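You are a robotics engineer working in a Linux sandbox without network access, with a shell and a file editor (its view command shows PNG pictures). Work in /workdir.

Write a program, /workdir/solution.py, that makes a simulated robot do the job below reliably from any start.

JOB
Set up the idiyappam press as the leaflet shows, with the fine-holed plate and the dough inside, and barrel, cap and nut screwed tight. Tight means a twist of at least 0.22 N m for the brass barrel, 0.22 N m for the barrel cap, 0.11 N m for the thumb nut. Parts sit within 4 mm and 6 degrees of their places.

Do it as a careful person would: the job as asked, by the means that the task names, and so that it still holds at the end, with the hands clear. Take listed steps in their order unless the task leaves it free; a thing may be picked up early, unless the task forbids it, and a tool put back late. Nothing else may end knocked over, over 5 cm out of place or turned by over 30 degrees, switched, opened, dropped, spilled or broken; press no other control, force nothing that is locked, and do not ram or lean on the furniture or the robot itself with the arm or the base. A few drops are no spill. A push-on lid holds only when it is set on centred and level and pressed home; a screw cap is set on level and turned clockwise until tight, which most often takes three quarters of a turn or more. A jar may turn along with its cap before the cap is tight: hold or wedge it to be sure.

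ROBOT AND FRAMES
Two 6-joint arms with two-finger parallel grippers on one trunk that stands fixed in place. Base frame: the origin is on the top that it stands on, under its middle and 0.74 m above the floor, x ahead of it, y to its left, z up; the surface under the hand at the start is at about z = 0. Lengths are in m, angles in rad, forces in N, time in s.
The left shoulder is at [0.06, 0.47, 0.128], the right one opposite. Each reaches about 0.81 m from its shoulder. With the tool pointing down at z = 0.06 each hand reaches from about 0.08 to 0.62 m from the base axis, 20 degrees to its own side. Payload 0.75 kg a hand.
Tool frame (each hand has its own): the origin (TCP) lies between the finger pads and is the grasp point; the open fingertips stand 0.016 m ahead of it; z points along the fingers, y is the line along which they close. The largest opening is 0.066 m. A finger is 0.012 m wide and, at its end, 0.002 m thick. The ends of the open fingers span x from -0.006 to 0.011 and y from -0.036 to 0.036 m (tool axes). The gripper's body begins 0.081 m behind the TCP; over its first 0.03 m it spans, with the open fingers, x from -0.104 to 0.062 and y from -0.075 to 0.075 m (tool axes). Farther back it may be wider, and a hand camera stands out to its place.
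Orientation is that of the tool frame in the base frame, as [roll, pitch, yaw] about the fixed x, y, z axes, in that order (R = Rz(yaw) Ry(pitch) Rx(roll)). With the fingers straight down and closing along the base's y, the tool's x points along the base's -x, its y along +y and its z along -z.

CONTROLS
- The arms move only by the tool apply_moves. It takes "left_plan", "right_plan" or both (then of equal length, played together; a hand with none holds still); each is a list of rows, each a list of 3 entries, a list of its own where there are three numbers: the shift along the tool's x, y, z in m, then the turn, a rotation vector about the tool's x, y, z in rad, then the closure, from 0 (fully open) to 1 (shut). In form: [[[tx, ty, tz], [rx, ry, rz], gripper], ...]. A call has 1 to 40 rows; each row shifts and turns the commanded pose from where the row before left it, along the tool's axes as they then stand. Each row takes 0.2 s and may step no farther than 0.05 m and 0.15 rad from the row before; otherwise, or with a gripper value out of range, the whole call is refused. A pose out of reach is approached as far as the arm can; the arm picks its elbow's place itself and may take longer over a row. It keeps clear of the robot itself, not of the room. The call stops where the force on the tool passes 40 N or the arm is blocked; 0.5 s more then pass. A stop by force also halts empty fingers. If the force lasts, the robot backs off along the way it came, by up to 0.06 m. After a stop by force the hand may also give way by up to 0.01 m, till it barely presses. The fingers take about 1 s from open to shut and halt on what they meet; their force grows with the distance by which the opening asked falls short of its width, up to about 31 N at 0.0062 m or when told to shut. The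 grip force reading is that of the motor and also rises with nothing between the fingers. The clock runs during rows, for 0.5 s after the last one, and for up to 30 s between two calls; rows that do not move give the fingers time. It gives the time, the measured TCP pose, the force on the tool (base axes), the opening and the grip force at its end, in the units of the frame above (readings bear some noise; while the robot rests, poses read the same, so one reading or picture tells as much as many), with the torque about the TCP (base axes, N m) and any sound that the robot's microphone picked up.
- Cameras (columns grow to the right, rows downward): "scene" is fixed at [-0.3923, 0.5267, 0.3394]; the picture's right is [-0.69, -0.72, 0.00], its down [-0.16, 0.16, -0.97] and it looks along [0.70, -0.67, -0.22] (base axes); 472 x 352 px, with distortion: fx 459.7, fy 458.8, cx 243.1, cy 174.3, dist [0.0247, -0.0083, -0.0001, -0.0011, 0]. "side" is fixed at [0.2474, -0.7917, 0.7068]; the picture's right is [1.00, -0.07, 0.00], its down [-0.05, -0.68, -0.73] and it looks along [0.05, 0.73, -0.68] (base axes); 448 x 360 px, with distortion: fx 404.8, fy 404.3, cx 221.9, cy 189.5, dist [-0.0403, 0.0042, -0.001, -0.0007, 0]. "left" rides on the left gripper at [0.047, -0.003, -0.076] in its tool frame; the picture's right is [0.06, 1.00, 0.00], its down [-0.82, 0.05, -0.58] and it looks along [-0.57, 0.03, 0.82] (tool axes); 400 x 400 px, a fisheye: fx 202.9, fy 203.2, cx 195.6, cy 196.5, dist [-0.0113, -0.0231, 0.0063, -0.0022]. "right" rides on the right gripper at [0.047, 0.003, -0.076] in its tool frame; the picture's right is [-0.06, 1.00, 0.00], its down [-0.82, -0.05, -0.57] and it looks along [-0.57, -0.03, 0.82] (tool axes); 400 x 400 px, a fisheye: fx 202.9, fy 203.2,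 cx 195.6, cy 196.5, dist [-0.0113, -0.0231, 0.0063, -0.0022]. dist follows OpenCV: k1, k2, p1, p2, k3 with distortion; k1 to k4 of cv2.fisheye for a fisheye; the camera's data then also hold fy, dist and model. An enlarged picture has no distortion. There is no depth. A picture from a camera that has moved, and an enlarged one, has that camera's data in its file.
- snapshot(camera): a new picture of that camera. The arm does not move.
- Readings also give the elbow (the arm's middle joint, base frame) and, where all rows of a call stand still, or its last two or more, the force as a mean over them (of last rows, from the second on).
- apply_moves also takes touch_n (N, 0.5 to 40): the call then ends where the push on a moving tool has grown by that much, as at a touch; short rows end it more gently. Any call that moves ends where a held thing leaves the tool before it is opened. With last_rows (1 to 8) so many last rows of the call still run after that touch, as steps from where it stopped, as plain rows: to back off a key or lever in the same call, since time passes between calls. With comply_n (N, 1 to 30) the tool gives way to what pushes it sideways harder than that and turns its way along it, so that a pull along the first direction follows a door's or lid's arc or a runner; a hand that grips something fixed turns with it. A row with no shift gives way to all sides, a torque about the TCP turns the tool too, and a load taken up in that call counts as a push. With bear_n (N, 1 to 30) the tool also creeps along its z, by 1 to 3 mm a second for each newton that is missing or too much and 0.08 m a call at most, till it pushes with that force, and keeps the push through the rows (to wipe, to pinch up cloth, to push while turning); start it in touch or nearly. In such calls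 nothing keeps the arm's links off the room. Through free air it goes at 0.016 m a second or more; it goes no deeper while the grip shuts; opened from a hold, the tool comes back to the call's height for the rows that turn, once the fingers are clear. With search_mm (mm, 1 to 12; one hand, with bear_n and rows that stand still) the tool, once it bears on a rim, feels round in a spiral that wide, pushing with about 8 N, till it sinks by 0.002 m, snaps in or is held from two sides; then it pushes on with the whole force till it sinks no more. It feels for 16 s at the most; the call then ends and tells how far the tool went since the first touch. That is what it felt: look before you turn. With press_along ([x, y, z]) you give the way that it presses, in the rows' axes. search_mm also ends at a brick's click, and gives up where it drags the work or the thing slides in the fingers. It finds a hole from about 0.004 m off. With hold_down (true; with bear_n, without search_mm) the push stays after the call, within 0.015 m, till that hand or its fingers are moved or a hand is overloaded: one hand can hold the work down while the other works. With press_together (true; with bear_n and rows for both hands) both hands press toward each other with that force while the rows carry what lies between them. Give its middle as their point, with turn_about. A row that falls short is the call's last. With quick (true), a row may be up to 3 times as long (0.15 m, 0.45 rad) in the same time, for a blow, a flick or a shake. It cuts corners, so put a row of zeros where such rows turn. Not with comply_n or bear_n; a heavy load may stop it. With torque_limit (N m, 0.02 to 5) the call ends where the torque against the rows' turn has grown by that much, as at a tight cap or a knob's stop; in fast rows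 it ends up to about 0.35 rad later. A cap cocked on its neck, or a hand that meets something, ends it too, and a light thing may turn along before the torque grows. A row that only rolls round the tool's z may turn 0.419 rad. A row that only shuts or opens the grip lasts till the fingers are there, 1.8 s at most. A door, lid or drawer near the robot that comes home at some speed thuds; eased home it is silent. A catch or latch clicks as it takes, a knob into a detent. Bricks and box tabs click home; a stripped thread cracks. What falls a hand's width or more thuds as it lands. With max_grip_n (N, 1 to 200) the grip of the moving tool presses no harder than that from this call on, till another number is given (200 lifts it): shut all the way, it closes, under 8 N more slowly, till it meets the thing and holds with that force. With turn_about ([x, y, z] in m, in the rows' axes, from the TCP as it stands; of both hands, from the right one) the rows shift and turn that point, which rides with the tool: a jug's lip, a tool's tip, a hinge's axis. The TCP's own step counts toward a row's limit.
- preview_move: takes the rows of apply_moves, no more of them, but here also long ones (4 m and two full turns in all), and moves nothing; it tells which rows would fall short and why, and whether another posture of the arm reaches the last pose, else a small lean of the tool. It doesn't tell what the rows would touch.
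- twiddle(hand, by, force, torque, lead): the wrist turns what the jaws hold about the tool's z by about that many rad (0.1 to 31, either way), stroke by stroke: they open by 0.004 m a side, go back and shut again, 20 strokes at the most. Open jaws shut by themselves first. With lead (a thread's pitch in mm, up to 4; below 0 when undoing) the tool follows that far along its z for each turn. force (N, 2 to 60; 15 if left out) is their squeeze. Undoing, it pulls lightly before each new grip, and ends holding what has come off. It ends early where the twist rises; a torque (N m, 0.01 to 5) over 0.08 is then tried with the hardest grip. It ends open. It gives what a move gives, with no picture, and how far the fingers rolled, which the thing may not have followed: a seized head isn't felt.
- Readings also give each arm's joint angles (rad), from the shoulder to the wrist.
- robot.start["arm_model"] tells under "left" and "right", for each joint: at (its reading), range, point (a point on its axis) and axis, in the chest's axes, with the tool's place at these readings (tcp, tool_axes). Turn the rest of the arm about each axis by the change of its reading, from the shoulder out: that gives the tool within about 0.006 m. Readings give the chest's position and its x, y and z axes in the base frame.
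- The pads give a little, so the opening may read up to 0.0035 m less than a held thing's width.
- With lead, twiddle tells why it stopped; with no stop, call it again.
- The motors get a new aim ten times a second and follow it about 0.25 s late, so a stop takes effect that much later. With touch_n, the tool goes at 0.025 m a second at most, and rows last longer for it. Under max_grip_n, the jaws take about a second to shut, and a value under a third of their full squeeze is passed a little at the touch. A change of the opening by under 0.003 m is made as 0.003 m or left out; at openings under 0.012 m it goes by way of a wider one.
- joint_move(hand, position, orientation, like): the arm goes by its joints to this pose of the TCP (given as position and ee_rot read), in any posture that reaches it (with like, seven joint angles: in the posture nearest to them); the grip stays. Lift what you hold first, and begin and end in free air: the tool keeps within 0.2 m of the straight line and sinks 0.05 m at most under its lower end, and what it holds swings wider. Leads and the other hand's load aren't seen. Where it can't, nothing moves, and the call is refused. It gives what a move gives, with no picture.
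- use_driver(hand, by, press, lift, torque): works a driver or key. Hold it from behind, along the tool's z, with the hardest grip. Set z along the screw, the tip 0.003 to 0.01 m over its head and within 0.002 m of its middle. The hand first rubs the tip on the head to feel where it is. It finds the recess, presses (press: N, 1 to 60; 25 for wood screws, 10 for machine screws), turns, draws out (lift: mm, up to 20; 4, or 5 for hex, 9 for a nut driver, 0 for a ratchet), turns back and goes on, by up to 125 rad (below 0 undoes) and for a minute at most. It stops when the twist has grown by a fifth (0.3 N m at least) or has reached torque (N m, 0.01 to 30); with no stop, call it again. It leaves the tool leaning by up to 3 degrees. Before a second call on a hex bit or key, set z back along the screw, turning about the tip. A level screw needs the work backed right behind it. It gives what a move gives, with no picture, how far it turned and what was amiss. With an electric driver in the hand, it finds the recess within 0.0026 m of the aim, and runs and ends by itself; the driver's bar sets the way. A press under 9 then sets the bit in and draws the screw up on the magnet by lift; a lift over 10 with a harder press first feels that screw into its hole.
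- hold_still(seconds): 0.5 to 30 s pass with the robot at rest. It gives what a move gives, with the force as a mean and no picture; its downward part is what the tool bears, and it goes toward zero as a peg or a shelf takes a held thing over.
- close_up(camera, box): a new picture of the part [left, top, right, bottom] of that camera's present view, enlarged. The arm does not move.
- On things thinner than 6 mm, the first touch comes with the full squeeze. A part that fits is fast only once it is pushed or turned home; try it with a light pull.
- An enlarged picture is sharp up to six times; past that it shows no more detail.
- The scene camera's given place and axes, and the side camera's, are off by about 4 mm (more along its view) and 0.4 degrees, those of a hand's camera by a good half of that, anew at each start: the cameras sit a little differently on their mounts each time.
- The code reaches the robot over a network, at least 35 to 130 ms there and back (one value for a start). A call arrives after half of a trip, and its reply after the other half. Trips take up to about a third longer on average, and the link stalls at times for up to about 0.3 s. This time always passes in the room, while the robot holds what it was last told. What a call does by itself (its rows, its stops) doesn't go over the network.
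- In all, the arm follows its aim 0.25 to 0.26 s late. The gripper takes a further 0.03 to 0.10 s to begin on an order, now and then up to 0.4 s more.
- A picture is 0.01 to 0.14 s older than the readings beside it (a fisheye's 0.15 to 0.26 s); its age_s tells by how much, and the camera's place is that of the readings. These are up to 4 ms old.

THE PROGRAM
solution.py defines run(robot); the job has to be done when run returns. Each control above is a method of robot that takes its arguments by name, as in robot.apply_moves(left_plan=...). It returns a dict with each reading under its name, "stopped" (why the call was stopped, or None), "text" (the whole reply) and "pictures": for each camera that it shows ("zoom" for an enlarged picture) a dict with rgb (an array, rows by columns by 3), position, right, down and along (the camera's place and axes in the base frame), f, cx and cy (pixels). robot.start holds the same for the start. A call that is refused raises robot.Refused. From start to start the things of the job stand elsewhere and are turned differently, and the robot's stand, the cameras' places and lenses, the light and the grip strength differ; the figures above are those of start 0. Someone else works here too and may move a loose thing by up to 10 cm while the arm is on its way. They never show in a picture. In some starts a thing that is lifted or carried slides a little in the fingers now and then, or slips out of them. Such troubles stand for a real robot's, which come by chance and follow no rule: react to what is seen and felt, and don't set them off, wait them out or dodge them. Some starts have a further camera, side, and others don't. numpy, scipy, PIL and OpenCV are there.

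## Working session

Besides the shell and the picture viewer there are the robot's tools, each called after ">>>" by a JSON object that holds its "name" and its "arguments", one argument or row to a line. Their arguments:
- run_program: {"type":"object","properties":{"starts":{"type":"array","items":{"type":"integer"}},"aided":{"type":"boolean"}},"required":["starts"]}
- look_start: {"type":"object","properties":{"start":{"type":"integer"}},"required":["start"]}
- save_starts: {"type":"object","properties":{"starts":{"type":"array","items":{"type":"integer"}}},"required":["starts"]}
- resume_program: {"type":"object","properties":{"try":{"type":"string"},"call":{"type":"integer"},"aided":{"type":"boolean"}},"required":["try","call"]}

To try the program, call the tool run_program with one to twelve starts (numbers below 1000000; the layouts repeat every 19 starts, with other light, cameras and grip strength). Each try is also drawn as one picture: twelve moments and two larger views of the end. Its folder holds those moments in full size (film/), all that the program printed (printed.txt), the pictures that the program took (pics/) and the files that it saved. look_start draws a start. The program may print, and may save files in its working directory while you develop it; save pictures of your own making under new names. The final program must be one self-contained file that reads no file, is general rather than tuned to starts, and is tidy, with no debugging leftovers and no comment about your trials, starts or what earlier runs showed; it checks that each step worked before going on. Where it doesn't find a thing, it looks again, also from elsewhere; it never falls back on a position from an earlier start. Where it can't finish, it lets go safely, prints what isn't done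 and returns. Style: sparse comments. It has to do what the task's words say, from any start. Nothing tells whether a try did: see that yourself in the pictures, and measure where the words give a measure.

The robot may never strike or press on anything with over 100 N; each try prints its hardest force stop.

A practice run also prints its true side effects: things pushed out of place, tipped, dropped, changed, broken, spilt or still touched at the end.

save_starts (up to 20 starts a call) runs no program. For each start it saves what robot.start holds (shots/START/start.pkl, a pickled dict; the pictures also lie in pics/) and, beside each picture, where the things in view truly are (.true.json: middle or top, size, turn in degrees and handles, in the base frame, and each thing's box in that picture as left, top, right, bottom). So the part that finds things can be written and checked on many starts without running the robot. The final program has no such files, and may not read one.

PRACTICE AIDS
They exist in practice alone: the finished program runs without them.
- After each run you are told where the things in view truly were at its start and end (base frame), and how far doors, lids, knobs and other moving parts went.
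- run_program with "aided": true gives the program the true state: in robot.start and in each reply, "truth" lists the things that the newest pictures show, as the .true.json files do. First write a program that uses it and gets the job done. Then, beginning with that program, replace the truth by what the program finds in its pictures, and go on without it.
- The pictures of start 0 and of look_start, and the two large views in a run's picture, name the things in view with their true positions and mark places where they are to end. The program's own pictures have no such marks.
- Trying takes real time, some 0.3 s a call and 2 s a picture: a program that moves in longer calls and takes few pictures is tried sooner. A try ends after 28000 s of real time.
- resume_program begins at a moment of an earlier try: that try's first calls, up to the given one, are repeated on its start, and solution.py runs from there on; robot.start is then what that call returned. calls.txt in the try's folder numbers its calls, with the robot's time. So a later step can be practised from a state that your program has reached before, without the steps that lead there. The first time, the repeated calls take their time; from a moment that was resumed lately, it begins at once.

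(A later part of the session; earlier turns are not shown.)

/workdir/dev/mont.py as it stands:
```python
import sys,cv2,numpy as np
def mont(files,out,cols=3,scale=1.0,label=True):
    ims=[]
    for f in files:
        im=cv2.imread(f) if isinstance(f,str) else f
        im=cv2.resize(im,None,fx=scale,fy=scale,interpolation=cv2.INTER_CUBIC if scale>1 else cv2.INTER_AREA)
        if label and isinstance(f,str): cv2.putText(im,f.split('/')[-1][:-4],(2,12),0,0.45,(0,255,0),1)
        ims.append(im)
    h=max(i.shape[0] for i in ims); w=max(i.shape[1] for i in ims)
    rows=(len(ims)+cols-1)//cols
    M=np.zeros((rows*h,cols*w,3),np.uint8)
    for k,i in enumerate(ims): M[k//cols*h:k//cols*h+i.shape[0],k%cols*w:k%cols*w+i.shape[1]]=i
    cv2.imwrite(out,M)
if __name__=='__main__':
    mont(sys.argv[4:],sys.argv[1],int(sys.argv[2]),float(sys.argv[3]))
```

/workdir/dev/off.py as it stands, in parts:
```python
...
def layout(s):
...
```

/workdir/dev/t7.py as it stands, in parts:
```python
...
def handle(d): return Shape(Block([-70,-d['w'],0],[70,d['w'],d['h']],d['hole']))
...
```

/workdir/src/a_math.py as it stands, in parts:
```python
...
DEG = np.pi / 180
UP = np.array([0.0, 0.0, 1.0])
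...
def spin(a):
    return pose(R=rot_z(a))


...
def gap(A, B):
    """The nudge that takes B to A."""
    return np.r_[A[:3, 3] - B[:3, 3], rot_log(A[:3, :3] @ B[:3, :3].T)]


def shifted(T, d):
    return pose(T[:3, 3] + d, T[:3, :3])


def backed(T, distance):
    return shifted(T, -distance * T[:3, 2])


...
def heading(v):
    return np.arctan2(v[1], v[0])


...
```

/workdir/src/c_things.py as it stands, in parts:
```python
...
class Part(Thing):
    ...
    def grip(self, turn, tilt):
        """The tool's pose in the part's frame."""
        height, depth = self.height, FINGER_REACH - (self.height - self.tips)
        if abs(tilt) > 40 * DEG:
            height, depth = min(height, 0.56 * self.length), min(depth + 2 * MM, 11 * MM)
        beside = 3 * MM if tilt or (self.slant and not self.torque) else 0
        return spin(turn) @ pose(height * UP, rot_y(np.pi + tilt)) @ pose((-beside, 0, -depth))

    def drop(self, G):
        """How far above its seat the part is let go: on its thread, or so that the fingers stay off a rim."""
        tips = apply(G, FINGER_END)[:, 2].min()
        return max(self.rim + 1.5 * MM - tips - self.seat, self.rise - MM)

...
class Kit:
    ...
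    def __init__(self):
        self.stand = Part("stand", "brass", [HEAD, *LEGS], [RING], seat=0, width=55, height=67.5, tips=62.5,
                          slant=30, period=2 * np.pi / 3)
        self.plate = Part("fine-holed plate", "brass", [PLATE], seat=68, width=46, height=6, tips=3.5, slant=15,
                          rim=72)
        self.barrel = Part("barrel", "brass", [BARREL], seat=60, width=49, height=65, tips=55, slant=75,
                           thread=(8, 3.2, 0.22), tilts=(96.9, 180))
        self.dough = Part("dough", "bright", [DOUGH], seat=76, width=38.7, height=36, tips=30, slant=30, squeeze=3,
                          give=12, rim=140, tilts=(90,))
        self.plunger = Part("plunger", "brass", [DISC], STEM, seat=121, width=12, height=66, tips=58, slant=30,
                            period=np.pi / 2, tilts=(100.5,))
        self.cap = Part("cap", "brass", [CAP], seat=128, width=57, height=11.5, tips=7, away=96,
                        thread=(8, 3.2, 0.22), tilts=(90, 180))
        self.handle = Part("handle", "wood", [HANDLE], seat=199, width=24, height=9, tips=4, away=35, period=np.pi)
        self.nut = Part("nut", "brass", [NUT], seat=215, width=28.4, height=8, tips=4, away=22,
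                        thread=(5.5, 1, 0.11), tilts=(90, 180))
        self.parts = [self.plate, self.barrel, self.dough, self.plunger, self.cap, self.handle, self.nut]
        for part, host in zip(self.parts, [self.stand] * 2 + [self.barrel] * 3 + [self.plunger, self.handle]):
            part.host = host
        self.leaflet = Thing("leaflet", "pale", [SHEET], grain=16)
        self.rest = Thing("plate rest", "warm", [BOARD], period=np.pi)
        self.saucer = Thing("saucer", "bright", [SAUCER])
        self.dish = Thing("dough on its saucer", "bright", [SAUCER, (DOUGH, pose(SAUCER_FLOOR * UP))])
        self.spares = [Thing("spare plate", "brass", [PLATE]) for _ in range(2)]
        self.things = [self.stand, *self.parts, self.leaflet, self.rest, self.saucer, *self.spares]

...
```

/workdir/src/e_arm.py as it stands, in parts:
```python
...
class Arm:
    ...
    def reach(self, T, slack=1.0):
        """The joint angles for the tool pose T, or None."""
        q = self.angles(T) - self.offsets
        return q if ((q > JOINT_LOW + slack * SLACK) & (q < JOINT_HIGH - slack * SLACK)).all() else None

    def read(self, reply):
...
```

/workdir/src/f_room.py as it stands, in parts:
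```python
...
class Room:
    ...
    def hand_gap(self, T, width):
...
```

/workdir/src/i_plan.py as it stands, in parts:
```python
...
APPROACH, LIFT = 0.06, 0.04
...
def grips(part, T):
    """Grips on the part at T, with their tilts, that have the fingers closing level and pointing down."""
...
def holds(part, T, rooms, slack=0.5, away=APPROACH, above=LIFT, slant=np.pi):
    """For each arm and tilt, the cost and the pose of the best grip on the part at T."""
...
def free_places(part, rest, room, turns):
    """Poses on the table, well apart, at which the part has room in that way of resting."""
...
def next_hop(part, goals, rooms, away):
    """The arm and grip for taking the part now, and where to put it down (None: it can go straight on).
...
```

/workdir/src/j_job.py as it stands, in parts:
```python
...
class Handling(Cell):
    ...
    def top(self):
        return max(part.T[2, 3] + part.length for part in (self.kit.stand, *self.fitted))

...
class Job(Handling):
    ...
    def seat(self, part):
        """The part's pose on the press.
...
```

```bash
cd /workdir && cat dev/o_dev.py dev/kin.py dev/off.py dev/lg.py dev/t41.py dev/t43.py dev/o_t.py
```

```text
import pickle, os, time, traceback, glob
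np.set_printoptions(suppress=True,linewidth=200,precision=2)
NM={'stand':'press stand','plate rest':'plate rest','barrel':'brass barrel','cap':'barrel cap','plunger':'brass plunger','nut':'thumb nut','handle':'cross handle','dough':'dough roll','fine-holed plate':'fine-holed plate','leaflet':'leaflet','saucer':'steel saucer'}
RESUME=None; RB=None; LOGF=None; DEPTH=[0]; JOB=None
class Log:
    def __init__(s,robot,n=0): s.r=robot; s.n=n; s.log=[]; s.start=robot.start; s.Refused=robot.Refused; s.truth={}; s.t=0; s._add('start',{},robot.start)
    def _add(s,n,k,r):
        d={a:b for a,b in r.items() if a!='pictures'}; d['pictures']={}; d['call']=s.n; s.t=r.get('time_s',s.t)
        for t in r.get('truth') or []: s.truth[t['name']]=t
        for c,p in r.get('pictures',{}).items():
            f=sorted((x for x in os.listdir('pics') if x.endswith('_'+c+'.png')),key=lambda x:int(x.split('_')[0]))
            d['pictures'][c]=dict({a:b for a,b in p.items() if a!='rgb'},file=f[-1] if f else None); p['file']=f[-1] if f else None
        s.log.append((n,k,d))
        if r.get('stopped') or 'out of reach' in r.get('text','') or any(w in r.get('text','').lower() for w in('sound','heard')): say('!!',extra(r))
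    def __getattr__(s,n):
        if n.startswith('__'): raise AttributeError(n)
        def f(**k):
            s.n+=1
            try: r=getattr(s.r,n)(**k)
            except s.Refused as e: say('REFUSED',n,e); raise
            s._add(n,k,r); return r
        return f
    def save(s): pickle.dump(s.log,open('log.pkl','wb'))
def say(*a):
    if LOGF: print(f'{RB.n:4d} {RB.t:4.0f} '+' '*DEPTH[0],*a,file=LOGF,flush=True)
def state(J):
    K=J.kit; ix=lambda t:None if t is None else K.things.index(t)
    return dict(T=[t.T for t in K.things],n=RB.n,calibrated=J.calibrated,lists={k:[ix(t) for t in getattr(J,k)] for k in('fitted','to_do','tight')},
        arms=[dict({k:v for k,v in a.__dict__.items() if k not in('robot','load','reply')},load=ix(a.load),reply={k:v for k,v in a.reply.items() if k!='pictures'}) for a in J.arms])
def ckpt(J,name):
    pickle.dump(state(J),open(f'ck_{RB.n}.pkl','wb')); say(f'== {name}: ck_{RB.n}')
def restore(cls,robot,path):
    s=pickle.load(open(path,'rb')); robot.n=s['n']; robot.start=dict(robot.start,**{k:v for a in s['arms'] for k,v in a['reply'].items() if k not in robot.start}); robot.start['pictures']={a['side']:a['lens'] for a in s['arms']}
    J=cls(robot); K=J.kit
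    for t,T in zip(K.things,s['T']): t.T=T
    for k,v in s['lists'].items(): setattr(J,k,[K.things[i] for i in v])
    J.calibrated=s['calibrated']
    for a,d in zip(J.arms,s['arms']): a.__dict__.update(d); a.load=None if d['load'] is None else K.things[d['load']]
    return J
def errs(J,only=None):
    out=[]
    for t in J.kit.things:
        if only and t not in only: continue
        if t.T is None: out.append(t.name[:7]+' NONE'); continue
        if t.name in NM and NM[t.name] in RB.truth:
            W=RB.truth[NM[t.name]]; out.append(f'{t.name[:7]} {((t.centre()-W["centre"])*1e3).round().astype(int)}')
        else: out.append(f'{t.name[:7]} {(t.centre()*1e3).round().astype(int)}')
    return ' '.join(out)
def overlay(v,items,name=None,k=1):
    im=cv2.resize(v.rgb[:,:,::-1].copy(),None,fx=k,fy=k,interpolation=cv2.INTER_CUBIC)
    for i,(shape,T) in enumerate(items):
        X=v.visible_edges(shape,T,[h for j,h in enumerate(items) if j!=i])[0]
        for u in v.project(apply(T,X)) if len(X) else []:
            u=np.round((u+0.5)*k-0.5).astype(int); im[u[1],u[0]]=(255,0,255); im[u[1],u[0]+1]=(255,255,0)
    if name: cv2.imwrite(name,im)
    return im
def rd(arm):
    r=arm.reply; s=arm.side; return f"F{np.array(r[s+'_ft_force'])} M{np.array(r[s+'_moment'])} w{arm.width*1e3:.1f} g{r[s+'_grip_force']} stop={r['stopped']}"
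def tr(name):
    t=RB.truth.get(NM.get(name,name)); return '' if t is None else f"true {t['centre']} yaw {t['yaw']} tilt {t['tilt']}"
def extra(r):
    return ' | '.join(l for l in r['text'].split('\n') if not l.startswith(('left_','right_','chest','time_s')))[:400]
SC=np.array([1e3,1e3,1e3,57.3,57.3,57.3])
def brief(x):
    if isinstance(x,Arm): return x.side
    if isinstance(x,Thing): return x.name[:7]
    if isinstance(x,np.ndarray) and x.shape==(4,4): return f'{(x[:3,3]*1e3).round().astype(int)}L{lean(x)/DEG:.0f}'.replace('  ',' ')
    if isinstance(x,(float,np.floating)): return f'{x:.3f}'
    if isinstance(x,(tuple,list)): return '('+','.join(map(brief,x[:4]))+')'
    if isinstance(x,(dict,Room,View)): return '.'
    return str(x)
_best_fit=best_fit
def best_fit(views,shape,guess,*a,**k):
    f=_best_fit(views,shape,guess,*a,**k); t=next((t for t in JOB.kit.things if t.shape is shape),JOB.kit.dough); W=RB.truth.get(NM.get(t.name))
    say(f'fit {t.name[:7]} q{f.quality:.2f} d',(gap(f.T,guess)*SC).round(1),'at',(f.T[:3,3]*1e3).round(1),f'L{lean(f.T)/DEG:.1f}','' if W is None else f'err {((t.centre(f.T)-W["centre"])*1e3).round(1)}')
    overlay(views[0],[(shape,f.T)],f'v{RB.n:04d}.jpg'); return f
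def traced(owner,name,after=None,before=None):
    g=getattr(owner,name) if owner else globals()[name]
    def f(*a,**k):
        shown=a[1:] if owner and owner is not Arm else a
        if before: before(*a)
        say(name,*[brief(x) for x in shown]); DEPTH[0]+=1; t=time.process_time()
        try: r=g(*a,**k)
        except Trouble as e: say('x',e); raise
        finally: DEPTH[0]-=1
        t=time.process_time()-t
        if r is not None or after: say('->',name,'' if r is None else brief(r),after(*a) if after else '')
        return r
    if owner: setattr(owner,name,f)
    else: globals()[name]=f
for _n in('put_down','set_aside','free_hands','pick','put_on','insert','is_seated','set_handle','place_stand','calibrate','find_press'):
    traced(Job,_n)
traced(Job,'recover',before=lambda J,p:ckpt(J,'recover'))
traced(Job,'take_stock',lambda J:errs(J))
traced(Job,'mount',lambda J,p:tr(p.name),lambda J,p:ckpt(J,'mount '+p.name))
traced(Job,'tighten',lambda J,p:tr(p.name),lambda J,p:ckpt(J,'tighten '+p.name))
traced(Job,'close_on',lambda J,a,p:f'w{a.width*1e3:.1f}')
traced(Job,'stroke',lambda J,a,p,*_:tr(p.name)+f' z{a.tool[2,3]*1e3:.1f}')
traced(Job,'lower',lambda J,a,T:f'left {(gap(a.load.T,T)*SC).round(1)}')
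traced(None,'hole_count')
_next_hop=next_hop
def next_hop(part,*a,**k):
    arm,G,stop=r=_next_hop(part,*a,**k); say('hop',part.name[:7],arm.side,'tilt',round(np.arccos(np.clip(-G[2,2],-1,1))/DEG),None if stop is None else brief(stop[0])); return r
def go(J):
    J.work(); print('left to do:',[p.name for p in J.to_do],f'calls {RB.n} t {RB.t:.0f} cpu {time.process_time():.0f}')
def run(robot):
    global RB,LOGF,JOB
    RB=Log(robot); LOGF=open('log.txt','w')
    try:
        JOB=restore(Job,RB,RESUME) if RESUME else Job(RB)
        go(JOB)
    except Exception: print(traceback.format_exc()[-1200:])
    finally: RB.save()
def reread(J,n):
    RB.n=n
    for a in J.arms: a.read(RB.start); a.aim=None; a.closure=float(np.clip(1-a.width/OPENING,0,1))
def yaws(tag,*names):
    RB.snapshot(camera='scene'); print(tag,' '.join(f"{n} {RB.truth[NM[n]]['yaw']:.0f} z{RB.truth[NM[n]]['centre'][2]}" for n in names))
"""kinematic dry run of the whole job on the saved layouts"""
import sys; sys.path.insert(0,'/workdir/dev')
exec(open('/workdir/dev/off.py').read())
OUT=[]; MING={}
def setq(a,q):
    a.q=np.array(q); a.tool=a.tool_at(a.q)
    if a.load: a.load.T=a.tool@a.in_hand
def follow(a,path,rest=0,free=True):
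    J.t+=0.2*len(path)+0.7; J.n+=1
    for q in path: setq(a,q)
def play(a,steps,**k):
    J.t+=0.2*len(steps)+0.7; J.n+=1
    T=a.tool
    for S in steps: T=T@S
    q=a.angles(T)
    if abs(q[5])>3: raise Trouble('roll limit')
    setq(a,q); return False
def roll(a,angle,step,pitch=0.0,push=0.0,**k):
    J.t+=0.2*abs(angle)/step+0.7; J.n+=1
    if 'torque_limit' in k and J.left<0: angle=0.2
    q=a.q.copy(); q[5]+=a.sign*angle
    if abs(q[5])>2.98: raise Trouble('roll limit')
    setq(a,q)
    if 'torque_limit' in k:
        J.left-=angle*pitch/2/np.pi
        if J.left<0: a.reply={'stopped':'torque'}; return True
    return False
def open_to(a,w,rest=0): a.width=min(w,OPENING)
Arm.follow,Arm.play,Arm.roll,Arm.open_to=follow,play,roll,open_to
Arm.relax=lambda a:None
def close_on(J,arm,part): arm.width=part.width
Job.close_on=close_on; Job.look_at=lambda J,*a:True; Job.look_in_hand=lambda J,a:True
_t=Job.tighten
def tighten(J,part): J.left=part.rise; _t(J,part)
Job.tighten=tighten
_n=next_hop
def next_hop(part,*a,**k):
    arm,G,stop=r=_n(part,*a,**k); OUT.append(f'{arm.side[0]}{round(np.arccos(np.clip(-G[2,2],-1,1))/DEG)}'+('' if stop is None else f'>({stop[0][0,3]:.2f},{stop[0][1,3]:.2f},{lean(stop[0])/DEG:.0f})')); return r
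_s=stem_hold
def stem_hold(room,cap):
    G=_s(room,cap); T=cap@G
    if J.kit.nut in J.fitted: OUT.append(f'stem {heading(T[:,2])/DEG:.0f} cam{T[2,0]:+.1f} gap{room.gap(room.arm.reach(T,0),0.034)*1e3:.0f} q{room.arm.reach(T,0)[3:]}')
    return G
for s in map(int,sys.argv[1:]):
    J=layout(s); J.t=J.n=0; OUT.clear(); t0=time.time(); S=J.kit.stand.T
    for a in J.arms: a.width=OPENING
    try:
        for p in J.kit.parts:
            OUT.append(p.name[:4]+':'); J.mount(p)
        OUT.append('handle %.0f'%(wrap(heading(J.kit.handle.T[:,0])-heading(J.kit.stand.T[:,0]),np.pi/3)/DEG))
    except Trouble as e: OUT.append('TROUBLE '+str(e))
    print(s,f'moved {apart(S,J.kit.stand.T)*1e3:.0f} t{J.t:.0f} n{J.n} cpu{time.time()-t0:.0f}',' '.join(OUT),flush=True)
import sys,glob,pickle,json,time; sys.path.insert(0,'/workdir/dev')
for _f in sorted(glob.glob('/workdir/src/*.py')): exec(compile(open(_f).read(),_f,'exec'))
from mont import mont
np.set_printoptions(suppress=True,linewidth=200,precision=2)
SURVEYS=['010_start19']+sorted(f.split('/')[-1] for f in glob.glob('/workdir/runs/011_*'))
def pic(run,p): return dict(p,rgb=cv2.imread(f'/workdir/runs/{run}/pics/'+p['file'])[:,:,::-1].copy())
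class Fake:
    def __init__(s,run):
        s.log=pickle.load(open(f'/workdir/runs/{run}/log.pkl','rb')); s.start=dict(s.log[0][2]); s.start['pictures']={c:pic(run,p) for c,p in s.start['pictures'].items()}
def survey(run):
    rb=Fake(run); A={h:Arm(rb,h) for h in('left','right')}; rec,truth=pickle.load(open(f'/workdir/runs/{run}/rec.pkl','rb')); V={}
    for h,kind,q,w,p in rec:
        a=A[h]; a.q=q; a.width=w; V.setdefault(kind,[]).append(View(pic(run,list(p.values())[0]),a))
    return rb,A,V,truth
def true_pose(t):
    T=pose(t['centre'],rot_z(t['yaw']*DEG)@rot_y((t.get('tilt') or 0)*DEG)); return T@pose((0,0,-t['size'][2]/2))
def draw(v,items,k=2,mask=True):
    im=v.rgb[:,:,::-1].copy()
    if mask:
        e=cv2.morphologyEx(v.free.astype(np.uint8),cv2.MORPH_GRADIENT,np.ones((2,2),np.uint8))>0; im[e]=(0,200,0)
    im=cv2.resize(im,None,fx=k,fy=k,interpolation=cv2.INTER_CUBIC)
    for shape,T in items:
        X=v.visible_edges(shape,T,[])[0]
        for u in v.project(apply(T,X)):
            u=np.round((u+0.5)*k-0.5).astype(int); im[u[1],u[0]]=(255,0,255); im[u[1],u[0]+1]=(255,255,0)
    return im
class Dummy:
    def __init__(s,start): s.start=start
def load(run,ck):
    """views of a dev run, by call number"""
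    s=pickle.load(open('/workdir/runs/'+ck,'rb')); log=pickle.load(open(f'/workdir/runs/{run}/log.pkl','rb')); A={}
    for d in s['arms']:
        a=Arm.__new__(Arm); a.__dict__.update(d); a.load=None; A[d['side']]=a
    V={}
    for n,k,r in log:
        for h,a in A.items():
            if h+'_position' in r: a.read(r)
        if n in('close_up','snapshot'): V[r['call']]=View(pic(run,list(r['pictures'].values())[0]),A[k['camera']])
    K=Kit()
    for t,T in zip(K.things,s['T']): t.T=T
    return V,K,A,log
NM={'stand':'press stand','plate rest':'plate rest','barrel':'brass barrel','cap':'barrel cap','plunger':'brass plunger','nut':'thumb nut','handle':'cross handle','dough':'dough roll','fine-holed plate':'fine-holed plate','leaflet':'leaflet','saucer':'steel saucer'}
def layout(s):
    T={}
    for f in glob.glob(f'/workdir/shots/{s}/pics/*.true.json'):
        for t in json.load(open(f))['things']: T[t['name']]=t
    if s==10: T=pickle.load(open('/workdir/runs/011_start29/rec.pkl','rb'))[1]
    J=Job(Dummy(pickle.load(open(f'/workdir/shots/{s}/start.pkl','rb')))); K=J.kit
    for t in K.things:
        if t.name in NM: t.T=true_pose(T[NM[t.name]])
    for t,n in zip(K.spares,('slotted plate','star plate')): t.T=true_pose(T[n])
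    for a in J.arms: a.q=a.reach(pose((0.3,-0.5*a.sign,0.25),DOWN)); a.tool=a.tool_at(a.q)
    return J
def note(*a): pass
def topview(J,extra=(),k=600):
    im=np.full((int(0.85*k),int(1.2*k),3),255,np.uint8); px=lambda p:(int((0.6-p[1])*k),int((0.75-p[0])*k))
    for t in J.known():
        for p in apply(t.T,t.shape.points): cv2.circle(im,px(p),1,(0,140,200) if t.colour=='brass' else (90,90,90),-1)
    for a in J.arms:
        cv2.circle(im,px(a.shoulder),5,(0,0,0),-1); cv2.circle(im,px(a.shoulder),int(0.5*k),(200,200,200),1)
    for p,c in extra: cv2.circle(im,px(p),3,c,-1)
    return im
def job_at(ck):
    s=pickle.load(open('/workdir/runs/'+ck,'rb')); J=Job(Dummy(pickle.load(open('/workdir/shots/0/start.pkl','rb')))); K=J.kit
    for t,T in zip(K.things,s['T']): t.T=T
    J.fitted=[K.things[i] for i in s['fitted']]
    for a,d in zip(J.arms,s['arms']): a.__dict__.update(d); a.load=None if d['load'] is None else K.things[d['load']]
    return J
def job_at(ck):
    s=pickle.load(open('/workdir/runs/'+ck,'rb')); J=Job(Dummy(pickle.load(open('/workdir/shots/0/start.pkl','rb')))); K=J.kit
    for t,T in zip(K.things,s['T']): t.T=T
    for k,v in s['lists'].items(): setattr(J,k,[K.things[i] for i in v])
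    for a,d in zip(J.arms,s['arms']): a.__dict__.update(d); a.load=None if d['load'] is None else K.things[d['load']]
    return J
"""lg.py run [from to]: full log of a call range; without range a digest"""
import sys,re,glob
for run in sorted(glob.glob('/workdir/runs/'+sys.argv[1]+'*')):
    try: L=open(run+'/log.txt').read().split('\n')[:-1]
    except OSError: print(run,'no log'); continue
    tidy=lambda l:re.sub(r' +',' ',l.replace('np.float64','')).replace('[ ','[').strip()[:190]
    print('#',run.split('/')[-1])
    if len(sys.argv)>2:
        for l in L:
            if int(sys.argv[2])<=int(l[:4])<=int(sys.argv[3]): print(tidy(re.sub(r"\w+ joints allow.*?\] \|",'',l)))
        continue
    out=[]; last=None
    for l in L:
        n=int(l[:4]); b=l[10:].strip()
        if b.startswith('== mount'): out.append(f'\n {n} {b[9:13]}:')
        elif b.startswith('== recover') and n: out.append(f'RECOVER@{n}')
        elif b.startswith('hop'): out.append(re.sub(r'hop .*? (left|right) tilt ',lambda m:m[1][0],tidy(b)).replace(' None',''))
        elif b.startswith('x '):
            if b!=last: out.append(f'X@{n}<{b[2:]}>')
        elif b.startswith('-> stroke'):
            m=re.match(r'-> stroke \((.*?),(\w+)',b); out.append(f'{float(m[1]):.1f}'+'T'*(m[2]=='True'))
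        elif b.startswith('fit') and float(re.search(r' q([\d.]+)',b)[1])<0.6: out.append(f'lowq@{n}({b[4:8]} {re.search(r" q([0-9.]+)",b)[1]})')
        elif b.startswith('-> insert False'): out.append(f'BLOCKED@{n}')
        elif b.startswith('-> is_seated False'): out.append(f'UNSEATED@{n}')
        elif b.startswith('-> hole_count'): out.append('h'+b.split()[2])
        elif b.startswith('-> take_stock') and 'NONE' in b: out.append('missing:'+','.join(re.findall(r'(\S+) ?\S* NONE',b)))
        elif b.startswith(('!!','REFUSED')) and 'torque grew' not in b: out.append(f'!@{n}<'+re.sub(r"\w+ joints allow.*?\] \|",'',b[2:]).strip()[:110]+'>')
        last=b
    print(' '.join(out), '| end',L[-1][:10] if L else '')
exec(open('/workdir/dev/off.py').read())
ims=[]
for s in map(int,sys.argv[1:]):
    J=layout(s); im=topview(J,k=420); cv2.putText(im,str(s),(5,20),0,0.7,(0,0,255),2); ims.append(im)
mont(ims,'/tmp/m.png',3)
exec(open('/workdir/dev/off.py').read())
for s in map(int,sys.argv[1:]):
    J=layout(s); K=J.kit
    for p in K.parts[:5]: p.T=J.seat(p); J.fitted.append(p)
    helper=J.other(J.turner())
    room=J.room(helper,K.handle,K.plunger,alone=True); G=stem_hold(room,K.cap.T); T=K.cap.T@G
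    K.handle.T=J.seat(K.handle)@spin(np.pi/2); K.nut.T=J.seat(K.nut)
    print(s,helper.side,'way',heading(T[:,2])/DEG,'cam',T[2,0],'handle',heading(K.handle.T[:,0])/DEG)
    for name,room in (('nohandle',J.room(helper,K.handle,K.nut,K.plunger,alone=True)),('handle',J.room(helper,K.plunger,alone=True)),('swept',room)):
        out=[]
        for turn, slope, roll in itertools.product(around(36), (0, 0.17), around(2)):
            G = pose(0.044 * UP, rot_z(turn) @ rot_y(np.pi / 2 + slope) @ rot_z(roll)) @ pose((-3 * MM, 0, -3 * MM))
            qs = [helper.reach(backed(K.cap.T @ G, away), 0.5) for away in (0, APPROACH)]
            if all(q is not None for q in qs) and np.ptp(qs, axis=0).max() < 1:
                out.append(f'{turn/DEG:.0f}/{slope}/{"du"[int(roll>0)]}:{min(room.gap(q,0.034) for q in qs)*1e3:.0f}')
        print('  ',name,' '.join(out))
RESUME='/workdir/runs/039_start0/ck_428.pkl'
def go(J):
    reread(J,532); helper,arm=J.arms; K=J.kit; N=('nut','handle','plunger')
    K.nut.T=shifted(K.nut.T,-0.006*UP)
    helper.open_to(0.046); helper.slide(backed(helper.tool,0.05)); arm.take_aim()
    c,T,info=stem_hold(J,helper); print(info)
    helper.open_to(0.034); J.travel(helper,backed(T,0.05)); helper.slide(backed(T,0.02),rest=2); b=K.plunger.T; J.look_at(helper,K.plunger,AT_SEAT)
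    T=shifted(T,(apply(K.plunger.T,0.05*UP)-b[:3,3])*[1,1,0]); helper.settle(T,0.8*MM); helper.relax(); helper.shut(200); print('w',helper.width)
    yaws('start',*N); J.close_on(arm,K.nut); yaws('closed',*N)
    for a in (0.08,)*6+(-0.08,)*8:
        q=arm.q[5]; arm.roll(a,0.04); yaws(f'roll {a} dq {(arm.q[5]-q)/DEG:.1f} M {arm.reply["right_moment"][2]}',*N)
```

View /workdir/start0/pics/000_scene.png

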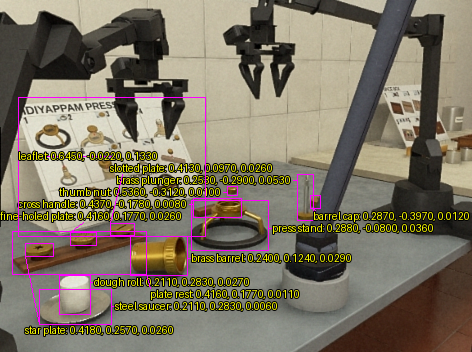

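```bash
cd /workdir && export OMP_NUM_THREADS=1 && (python3 dev/kin.py 0 1 2 3 4 5 6 7 8 9 > /tmp/k1.txt 2>&1 & python3 dev/kin.py 10 11 12 13 14 15 16 17 18 > /tmp/k2.txt 2>&1; wait); cat /tmp/k1.txt /tmp/k2.txt
```

```text
0 moved 0 t433 n162 cpu4 fine: l15 barr: l60 doug: l30 plun: r0 cap: r0 hand: r0 nut: r0 stem -101 cam-1.0 gap6 q[ 2.07  1.02 -2.38] handle -0
1 moved 0 t492 n186 cpu21 fine: l0 barr: l60 doug: l0 plun: l0 cap: r0>(0.22,-0.04,0) l0 hand: r0>(0.36,0.00,0) l0 nut: r0>(0.23,-0.03,0) l0 stem 94 cam+1.0 gap6 q[2.31 0.77 0.62] handle -0
2 moved 0 t442 n161 cpu4 fine: l15 barr: r60 doug: l30 plun: r0 cap: r0 hand: r0 nut: r0 stem -130 cam-1.0 gap7 q[ 1.65  1.4  -2.02] handle 0
3 moved 18 t518 n195 cpu29 fine: l0 barr: r45 doug: l0 plun: r30 cap: r0>(0.35,0.00,0) l0 hand: r0>(0.35,0.00,0) l0 nut: r15>(0.37,0.04,0) l0 stem 136 cam-1.0 gap7 q[ 1.62  1.51 -2.24] handle -0
4 moved 0 t336 n142 cpu25 fine: l0 barr: l15 doug: l0 plun: r15 cap: r15>(0.39,0.05,0) l0 hand: r0>(0.37,0.00,0) l0 nut: r30>(0.38,0.05,0) TROUBLE there is no clear way for the right arm
5 moved 0 t464 n182 cpu21 fine: l0 barr: l105>(0.22,0.14,97) l60 doug: l15 plun: r15 cap: r15>(0.21,-0.14,0) r0 hand: r0 nut: r0 stem 134 cam-1.0 gap7 q[ 1.64  1.48 -2.27] handle -0
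6 moved 0 t447 n161 cpu4 fine: l15 barr: l60 doug: l30 plun: r0 cap: r0 hand: r0 nut: r0 stem -124 cam-1.0 gap7 q[ 1.77  1.27 -2.18] handle 0
7 moved 23 t500 n191 cpu26 fine: l15 barr: l90>(0.19,0.07,97) l60 doug: l15 plun: r0 cap: r15>(0.28,-0.19,0) r0 hand: r0 nut: r15>(0.31,-0.05,0) r0 stem -117 cam-1.0 gap7 q[ 1.97  1.15 -2.37] handle 0
8 moved 29 t518 n202 cpu27 fine: l0 barr: l105>(0.44,0.09,97) r60 doug: l0 plun: r15 cap: l15>(0.40,0.09,0) l0 hand: r15>(0.40,0.05,0) l0 nut: r30>(0.41,0.06,0) l0 stem 104 cam-1.0 gap7 q[ 2.06  1.11 -2.45] handle -0
9 moved 23 t508 n196 cpu22 fine: l0 barr: r60 doug: l0 plun: r15 cap: r0>(0.32,0.00,0) l0 hand: r0>(0.28,-0.04,0) l0 nut: r0>(0.37,0.00,0) l0 stem 135 cam-1.0 gap7 q[ 1.68  1.41 -2.18] handle -0
10 moved 0 t491 n176 cpu16 fine: l15 barr: l120>(0.16,0.18,97) l60 doug: l30 plun: r30 cap: r30>(0.41,-0.31,0) r0 hand: r0 nut: r0 stem -126 cam-1.0 gap4 q[ 1.74  1.28 -2.11] handle -0
11 moved 0 t507 n193 cpu27 fine: l0 barr: l105>(0.22,0.18,97) l60 doug: l0 plun: r15 cap: r15>(0.35,0.05,0) l0 hand: r0>(0.34,0.00,0) l0 nut: r15>(0.33,0.05,0) l0 stem 137 cam-1.0 gap7 q[ 1.62  1.49 -2.17] handle -0
12 moved 0 t307 n121 cpu13 fine: l15 barr: l60 doug: l30 plun: r0 cap: r0 hand: r0 nut: TROUBLE neither hand can take the nut
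13 moved 0 t443 n161 cpu4 fine: l0 barr: l60 doug: l15 plun: r0 cap: r0 hand: r0 nut: r0 stem -116 cam-1.0 gap6 q[ 1.83  1.26 -2.28] handle 0
14 moved 33 t367 n151 cpu28 fine: l0 barr: l60 doug: l0 plun: r15 cap: l45>(0.16,0.13,0) l0 hand: r15>(0.42,0.00,0) l15>(0.43,0.05,0) l0 nut: TROUBLE neither hand can take the nut
15 moved 0 t315 n128 cpu22 fine: l15 barr: l60 doug: l15 plun: r0 cap: r15>(0.24,-0.17,0) r0 hand: r0 nut: TROUBLE neither hand can take the nut
16 moved 18 t469 n176 cpu7 fine: l15 barr: l60 doug: l15 plun: r0 cap: r0 hand: r30>(0.46,-0.08,0) r0 nut: r0 stem -93 cam-1.0 gap7 q[ 2.22  0.96 -2.5 ] handle -0
17 moved 0 t512 n188 cpu25 fine: l0 barr: r45 doug: l0 plun: r30 cap: r0>(0.22,-0.03,0) l0 hand: r0>(0.24,-0.04,0) l0 nut: r0>(0.23,-0.04,0) l0 stem 113 cam-1.0 gap7 q[ 1.77  1.24 -2.13] handle -0
18 moved 75 t484 n177 cpu10 fine: l15 barr: l90>(0.26,0.04,97) l60 doug: l30 plun: r15 cap: r0 hand: r0 nut: r0 stem -98 cam-1.0 gap7 q[ 2.    1.   -2.27] handle -0
```

```bash
cd /workdir && python3 dev/t41.py 4 12 14 15 10 8 && python3 - <<'E'
exec(open('/workdir/dev/off.py').read())
for s in (4,12,14,15):
    J=layout(s); print(s,{t.name[:6]:tuple(t.T[:2,3].round(3)) for t in J.kit.things if t.name[:5] in('stand','nut','cap','handl','leafl','plung')})
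E
```

```text
4 {'stand': (np.float64(0.234), np.float64(0.031)), 'plunge': (np.float64(0.121), np.float64(-0.147)), 'cap': (np.float64(0.366), np.float64(-0.195)), 'handle': (np.float64(0.186), np.float64(-0.241)), 'nut': (np.float64(0.085), np.float64(-0.069)), 'leafle': (np.float64(0.546), np.float64(-0.04))}
12 {'stand': (np.float64(0.258), np.float64(-0.102)), 'plunge': (np.float64(0.191), np.float64(-0.254)), 'cap': (np.float64(0.36), np.float64(-0.338)), 'handle': (np.float64(0.331), np.float64(-0.227)), 'nut': (np.float64(0.098), np.float64(-0.281)), 'leafle': (np.float64(0.534), np.float64(-0.151))}
14 {'stand': (np.float64(0.287), np.float64(0.013)), 'plunge': (np.float64(0.439), np.float64(-0.252)), 'cap': (np.float64(0.279), np.float64(-0.21)), 'handle': (np.float64(0.434), np.float64(-0.355)), 'nut': (np.float64(0.251), np.float64(-0.389)), 'leafle': (np.float64(0.657), np.float64(-0.039))}
15 {'stand': (np.float64(0.186), np.float64(-0.031)), 'plunge': (np.float64(0.185), np.float64(-0.215)), 'cap': (np.float64(0.08), np.float64(-0.259)), 'handle': (np.float64(0.258), np.float64(-0.302)), 'nut': (np.float64(-0.006), np.float64(-0.356)), 'leafle': (np.float64(0.494), np.float64(-0.085))}
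```

View /tmp/m.png

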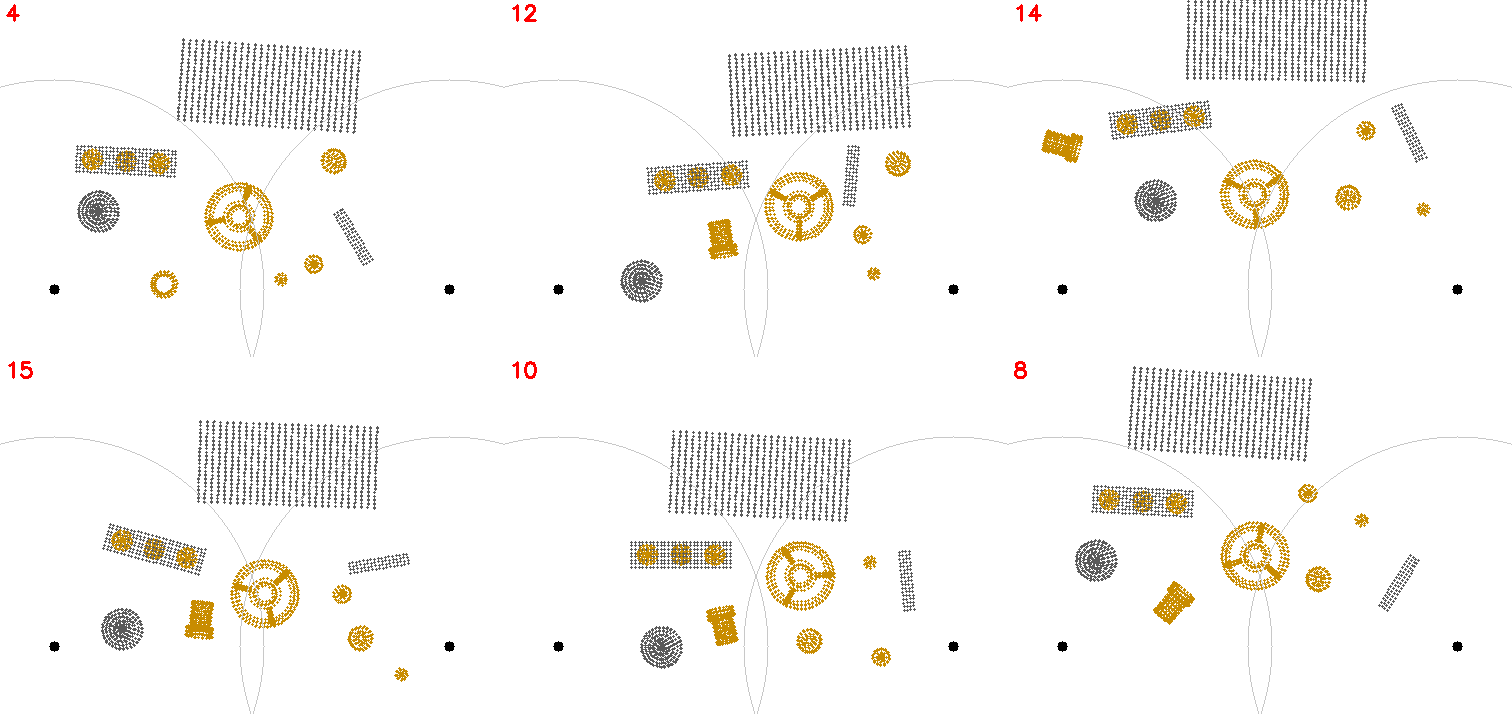

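```bash
cd /workdir && python3 - <<'E'
import re
p='src/c_things.py'; s=open(p).read()
s=s.replace('''height=8, tips=4, away=22,
                        thread''','''height=8, tips=4, slant=30, away=22,
                        thread''')
open(p,'w').write(s)
E
cat > dev/t44.py <<'E'
exec(open('/workdir/dev/off.py').read())
for s in map(int,sys.argv[1:]):
    J=layout(s); K=J.kit
    for p in K.parts[:6]: p.T=J.seat(p); J.fitted.append(p)
    K.handle.T=K.handle.T@spin(np.pi/2)
    part=K.nut; rooms=[J.room(a,part,alone=True) for a in J.arms]
    for room in rooms:
        arm=room.arm; out=[]
        for tilt,G in grips(part,part.T):
            tool=part.T@G; q=arm.reach(tool,0.5)
            if q is not None:
                near=[arm.reach(S,0.5) for S in (backed(tool,APPROACH),shifted(tool,LIFT*UP))]
                out.append(f'{tilt/DEG:.0f}/{heading(G[:,2])/DEG:.0f}:{room.gap(q,part.opening)*1e3:.1f}{"".join("+-"[n is None] for n in near)}')
        print(s,arm.side,' '.join(out))
E
python3 dev/t44.py 12; OMP_NUM_THREADS=1 python3 dev/kin.py 4 14
```

```text
12 left 
12 right 15/180:0.0++ 15/-165:0.0++ 15/-150:0.0++ 30/-150:0.0++ 15/-135:5.5++ 30/-135:4.9++ 45/-135:-9.2++ 60/-135:-45.4++ 15/-120:5.5++ 30/-120:4.9++ 45/-120:-9.2++ 60/-120:-45.4++ 15/-105:5.5++ 30/-105:4.9++ 45/-105:-9.2++ 60/-105:-45.4++ 15/-90:5.5++ 30/-90:4.9++ 45/-90:-9.2++ 60/-90:-45.4++ 15/-75:5.5++ 30/-75:4.9++ 45/-75:-9.2++ 60/-75:-45.4++ 15/-60:5.5++ 30/-60:3.1++ 45/-60:-9.2++ 60/-60:-45.4++ 15/-45:5.5++ 30/-45:4.9++ 45/-45:-9.2++ 60/-45:-45.4++ 15/-30:5.5++ 30/-30:4.9++ 45/-30:-9.2++ 60/-30:-45.4++ -15/180:5.2++ -15/-165:5.2++ -30/-150:0.0++ -15/-150:5.2++ -45/-135:3.1++ -30/-135:4.3++ -15/-135:5.2++ -60/-120:-15.8++ -45/-120:3.1++ -30/-120:4.3++ -15/-120:5.2++ -60/-105:-15.8++ -45/-105:3.1++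 -30/-105:4.3++ -15/-105:5.2++ -60/-90:-15.8++ -45/-90:3.1++ -30/-90:4.3++ -15/-90:5.2++ -60/-75:-15.8++ -45/-75:3.1++ -30/-75:4.3++ -15/-75:5.2++ -60/-60:-15.8++ -45/-60:3.1++ -30/-60:4.3++ -15/-60:5.2++ -30/-45:4.3++ -15/-45:5.2++
4 moved 0 t469 n181 cpu13 fine: l0 barr: l15 doug: l0 plun: r15 cap: r15>(0.39,0.05,0) l0 hand: r0>(0.37,0.00,0) l0 nut: r30 stem 111 cam-1.0 gap6 q[ 1.97  1.19 -2.41] handle -0
14 moved 33 t511 n195 cpu13 fine: l0 barr: l60 doug: l0 plun: r15 cap: l45>(0.16,0.13,0) l0 hand: r15>(0.42,0.00,0) l15>(0.43,0.05,0) l0 nut: r30 stem 116 cam-1.0 gap6 q[ 1.79  1.28 -2.24] handle 0
```

```bash
cd /workdir && cat >> dev/t44.py <<'E'
    T = shifted(J.seat(part), (part.drop(part.grip(0, 0)) + 0.003) * UP)
    goals = holds(part, T, rooms, 0.3, part.away, J.top() + 0.012 - T[2, 3], part.slant)
    print({(a.side,round(t/DEG)):round(c,2) for (a,t),(c,G) in goals.items()})
    print([ (round(heading(G[:,0])/DEG),round(rooms[1].hand_gap(T@G,part.opening)*1e3,1), None if J.arms[1].reach(T@G,0.3) is None else round(rooms[1].gap(J.arms[1].reach(T@G,0.3),part.opening)*1e3,1)) for t,G in grips(part,T) if t==0])
E
python3 dev/t44.py 12 | tail -2; OMP_NUM_THREADS=1 python3 dev/kin.py 12
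```

```text
{('left', -30): np.float64(1.67), ('left', 30): np.float64(1.98), ('right', 0): np.float64(0.26), ('right', -15): np.float64(0.59), ('right', 15): np.float64(0.6), ('right', -30): np.float64(1.03), ('right', 30): np.float64(1.05)}
[(180, np.float64(13.8), np.float64(13.8)), (-165, np.float64(12.7), np.float64(12.7)), (-150, np.float64(12.7), np.float64(12.7)), (-135, np.float64(12.7), np.float64(12.7)), (-120, np.float64(12.7), np.float64(12.7)), (-105, np.float64(12.7), np.float64(12.7)), (-90, np.float64(12.7), np.float64(12.7)), (-75, np.float64(12.7), np.float64(12.7)), (-60, np.float64(13.5), np.float64(13.5)), (-45, np.float64(15.6), np.float64(15.6)), (-30, np.float64(18.3), np.float64(18.3)), (-15, np.float64(16.0), np.float64(16.0)), (0, np.float64(13.8), np.float64(13.8)), (15, np.float64(12.7), np.float64(12.7)), (30, np.float64(12.7), np.float64(12.7)), (45, np.float64(12.7), np.float64(12.7)), (60, np.float64(12.7), None), (75, np.float64(12.7), np.float64(12.7)), (90, np.float64(12.7), np.float64(12.7)), (105, np.float64(12.7), np.float64(12.7)), (120, np.float64(13.5), np.float64(13.5)), (135, np.float64(15.6), np.float64(15.6)), (150, np.float64(18.3), np.float64(18.3)), (165, np.float64(16.0), np.float64(16.0))]
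12 moved 0 t450 n164 cpu4 fine: l15 barr: l60 doug: l30 plun: r0 cap: r0 hand: r0 nut: r15 stem -109 cam-1.0 gap6 q[ 1.96  1.07 -2.28] handle -0
```

```bash
cd /workdir && cat > dev/t45.py <<'E'
exec(open('/workdir/dev/off.py').read())
s=12
J=layout(s); K=J.kit
for p in K.parts[:6]: p.T=J.seat(p); J.fitted.append(p)
K.handle.T=K.handle.T@spin(np.pi/2)
part=K.nut; part.slant=0; rooms=[J.room(a,part,alone=True) for a in J.arms]
T = shifted(J.seat(part), (part.drop(part.grip(0, 0)) + 0.003) * UP)
goals = holds(part, T, rooms, 0.3, part.away, J.top() + 0.012 - T[2, 3], part.slant)
sh=lambda d:{a.side[0]+str(round(t/DEG)):round(float(c),2) for (a,t),(c,G) in d.items()}
print('goals',sh(goals)); print('here',sh(holds(part,part.T,rooms)))
for T in free_places(part,part.rests[0],rooms[0],[0]): print(T[:2,3],sh(holds(part,T,rooms,1.2)))
print(next_hop(part,{k:c for k,(c,_) in goals.items()},rooms,APPROACH))
E
python3 dev/t45.py 2>&1 | cut -c1-200 | tail -32
```

```text
here {'r15': 1.2, 'r-15': 1.3, 'r30': 1.66, 'r-30': 1.88, 'r-45': 2.79}
[0.11 0.  ] {'l30': 1.69, 'l-30': 1.82, 'l-45': 2.43}
[0.17 0.01] {'l15': 1.12, 'l30': 1.63, 'l-30': 1.7, 'l-45': 2.42}
[0.23 0.03] {'l0': 0.65, 'l15': 1.02, 'l-15': 1.07, 'l30': 1.56, 'l-30': 1.63, 'l-45': 2.55}
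[ 0.38 -0.03] {'l-15': 1.2, 'l15': 1.26, 'l-30': 1.71, 'l30': 1.65}
[0.12 0.05] {'l30': 1.57, 'l-30': 1.66, 'l-45': 2.43}
[ 0.11 -0.05] {'l-45': 2.81}
[0.19 0.06] {'l0': 0.86, 'l15': 1.02, 'l-15': 1.06, 'l-30': 1.63, 'l30': 1.58, 'l-45': 2.5}
[0.24 0.08] {'l0': 0.59, 'l15': 1.01, 'l-15': 1.04, 'l-30': 1.63, 'l30': 1.59, 'l-45': 2.55}
[0.14 0.1 ] {'l15': 1.09, 'l-15': 1.15, 'l30': 1.55, 'l-30': 1.65, 'l-45': 2.45}
[ 0.1 -0.1] {'r30': 1.96, 'r-30': 2.09, 'r-45': 2.69}
[0.43 0.11] {'l0': 0.78, 'l-15': 1.08, 'l15': 1.05, 'l30': 1.57, 'l-30': 1.65, 'l-45': 2.42}
[0.2  0.11] {'l0': 0.65, 'l15': 1.01, 'l-15': 1.06, 'l-30': 1.64, 'l30': 2.07, 'l-45': 2.47}
[0.1  0.13] {'l30': 1.59, 'l15': 1.54, 'l-30': 1.7, 'l-45': 2.49}
[ 0.39 -0.08] {'l-45': 2.79}
[0.24 0.15] {'l0': 0.61, 'l15': 1.01, 'l-15': 1.07, 'l30': 1.55, 'l-30': 1.66}
[0.16 0.15] {'l15': 1.04, 'l0': 0.95, 'l-15': 1.1, 'l30': 1.56, 'l-30': 1.68, 'l-45': 2.5}
[ 0.12 -0.15] {'r15': 1.24, 'r-15': 1.32, 'r-30': 1.79, 'r30': 1.72, 'r-45': 2.61}
[ 0.33 -0.01] {'l0': 0.85, 'l15': 1.15, 'l-30': 1.67, 'l30': 1.65}
[0.41 0.16] {'l0': 0.6, 'l15': 1.02, 'l-15': 1.05, 'l-30': 1.63, 'l30': 1.56, 'l-45': 2.42}
[ 0.38 -0.16] {'r15': 1.32, 'r30': 1.62, 'r-45': 2.49}
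[0.46 0.17] {'l0': 0.63, 'l-15': 1.07, 'l15': 1.03, 'l30': 1.57, 'l-30': 1.64, 'l-45': 2.42}
[ 0.16 -0.04] {'l30': 1.9, 'l-45': 2.74}
[0.4  0.02] {'l0': 0.94, 'l-15': 1.12, 'l15': 1.13, 'l-30': 1.69, 'l30': 1.7}
[0.2  0.18] {'l0': 0.66, 'l15': 1.03, 'l-15': 1.1, 'l30': 1.56, 'l-30': 1.69, 'l-45': 2.76}
Traceback (most recent call last):
  File "/workdir/dev/t45.py", line 12, in <module>
    print(next_hop(part,{k:c for k,(c,_) in goals.items()},rooms,APPROACH))
          ~~~~~~~~^^^^^^^^^^^^^^^^^^^^^^^^^^^^^^^^^^^^^^^^^^^^^^^^^^^^^^^^
  File "/workdir/src/i_plan.py", line 85, in next_hop
    raise Trouble(f"neither hand can take the {part.name}")
Trouble: neither hand can take the nut
```

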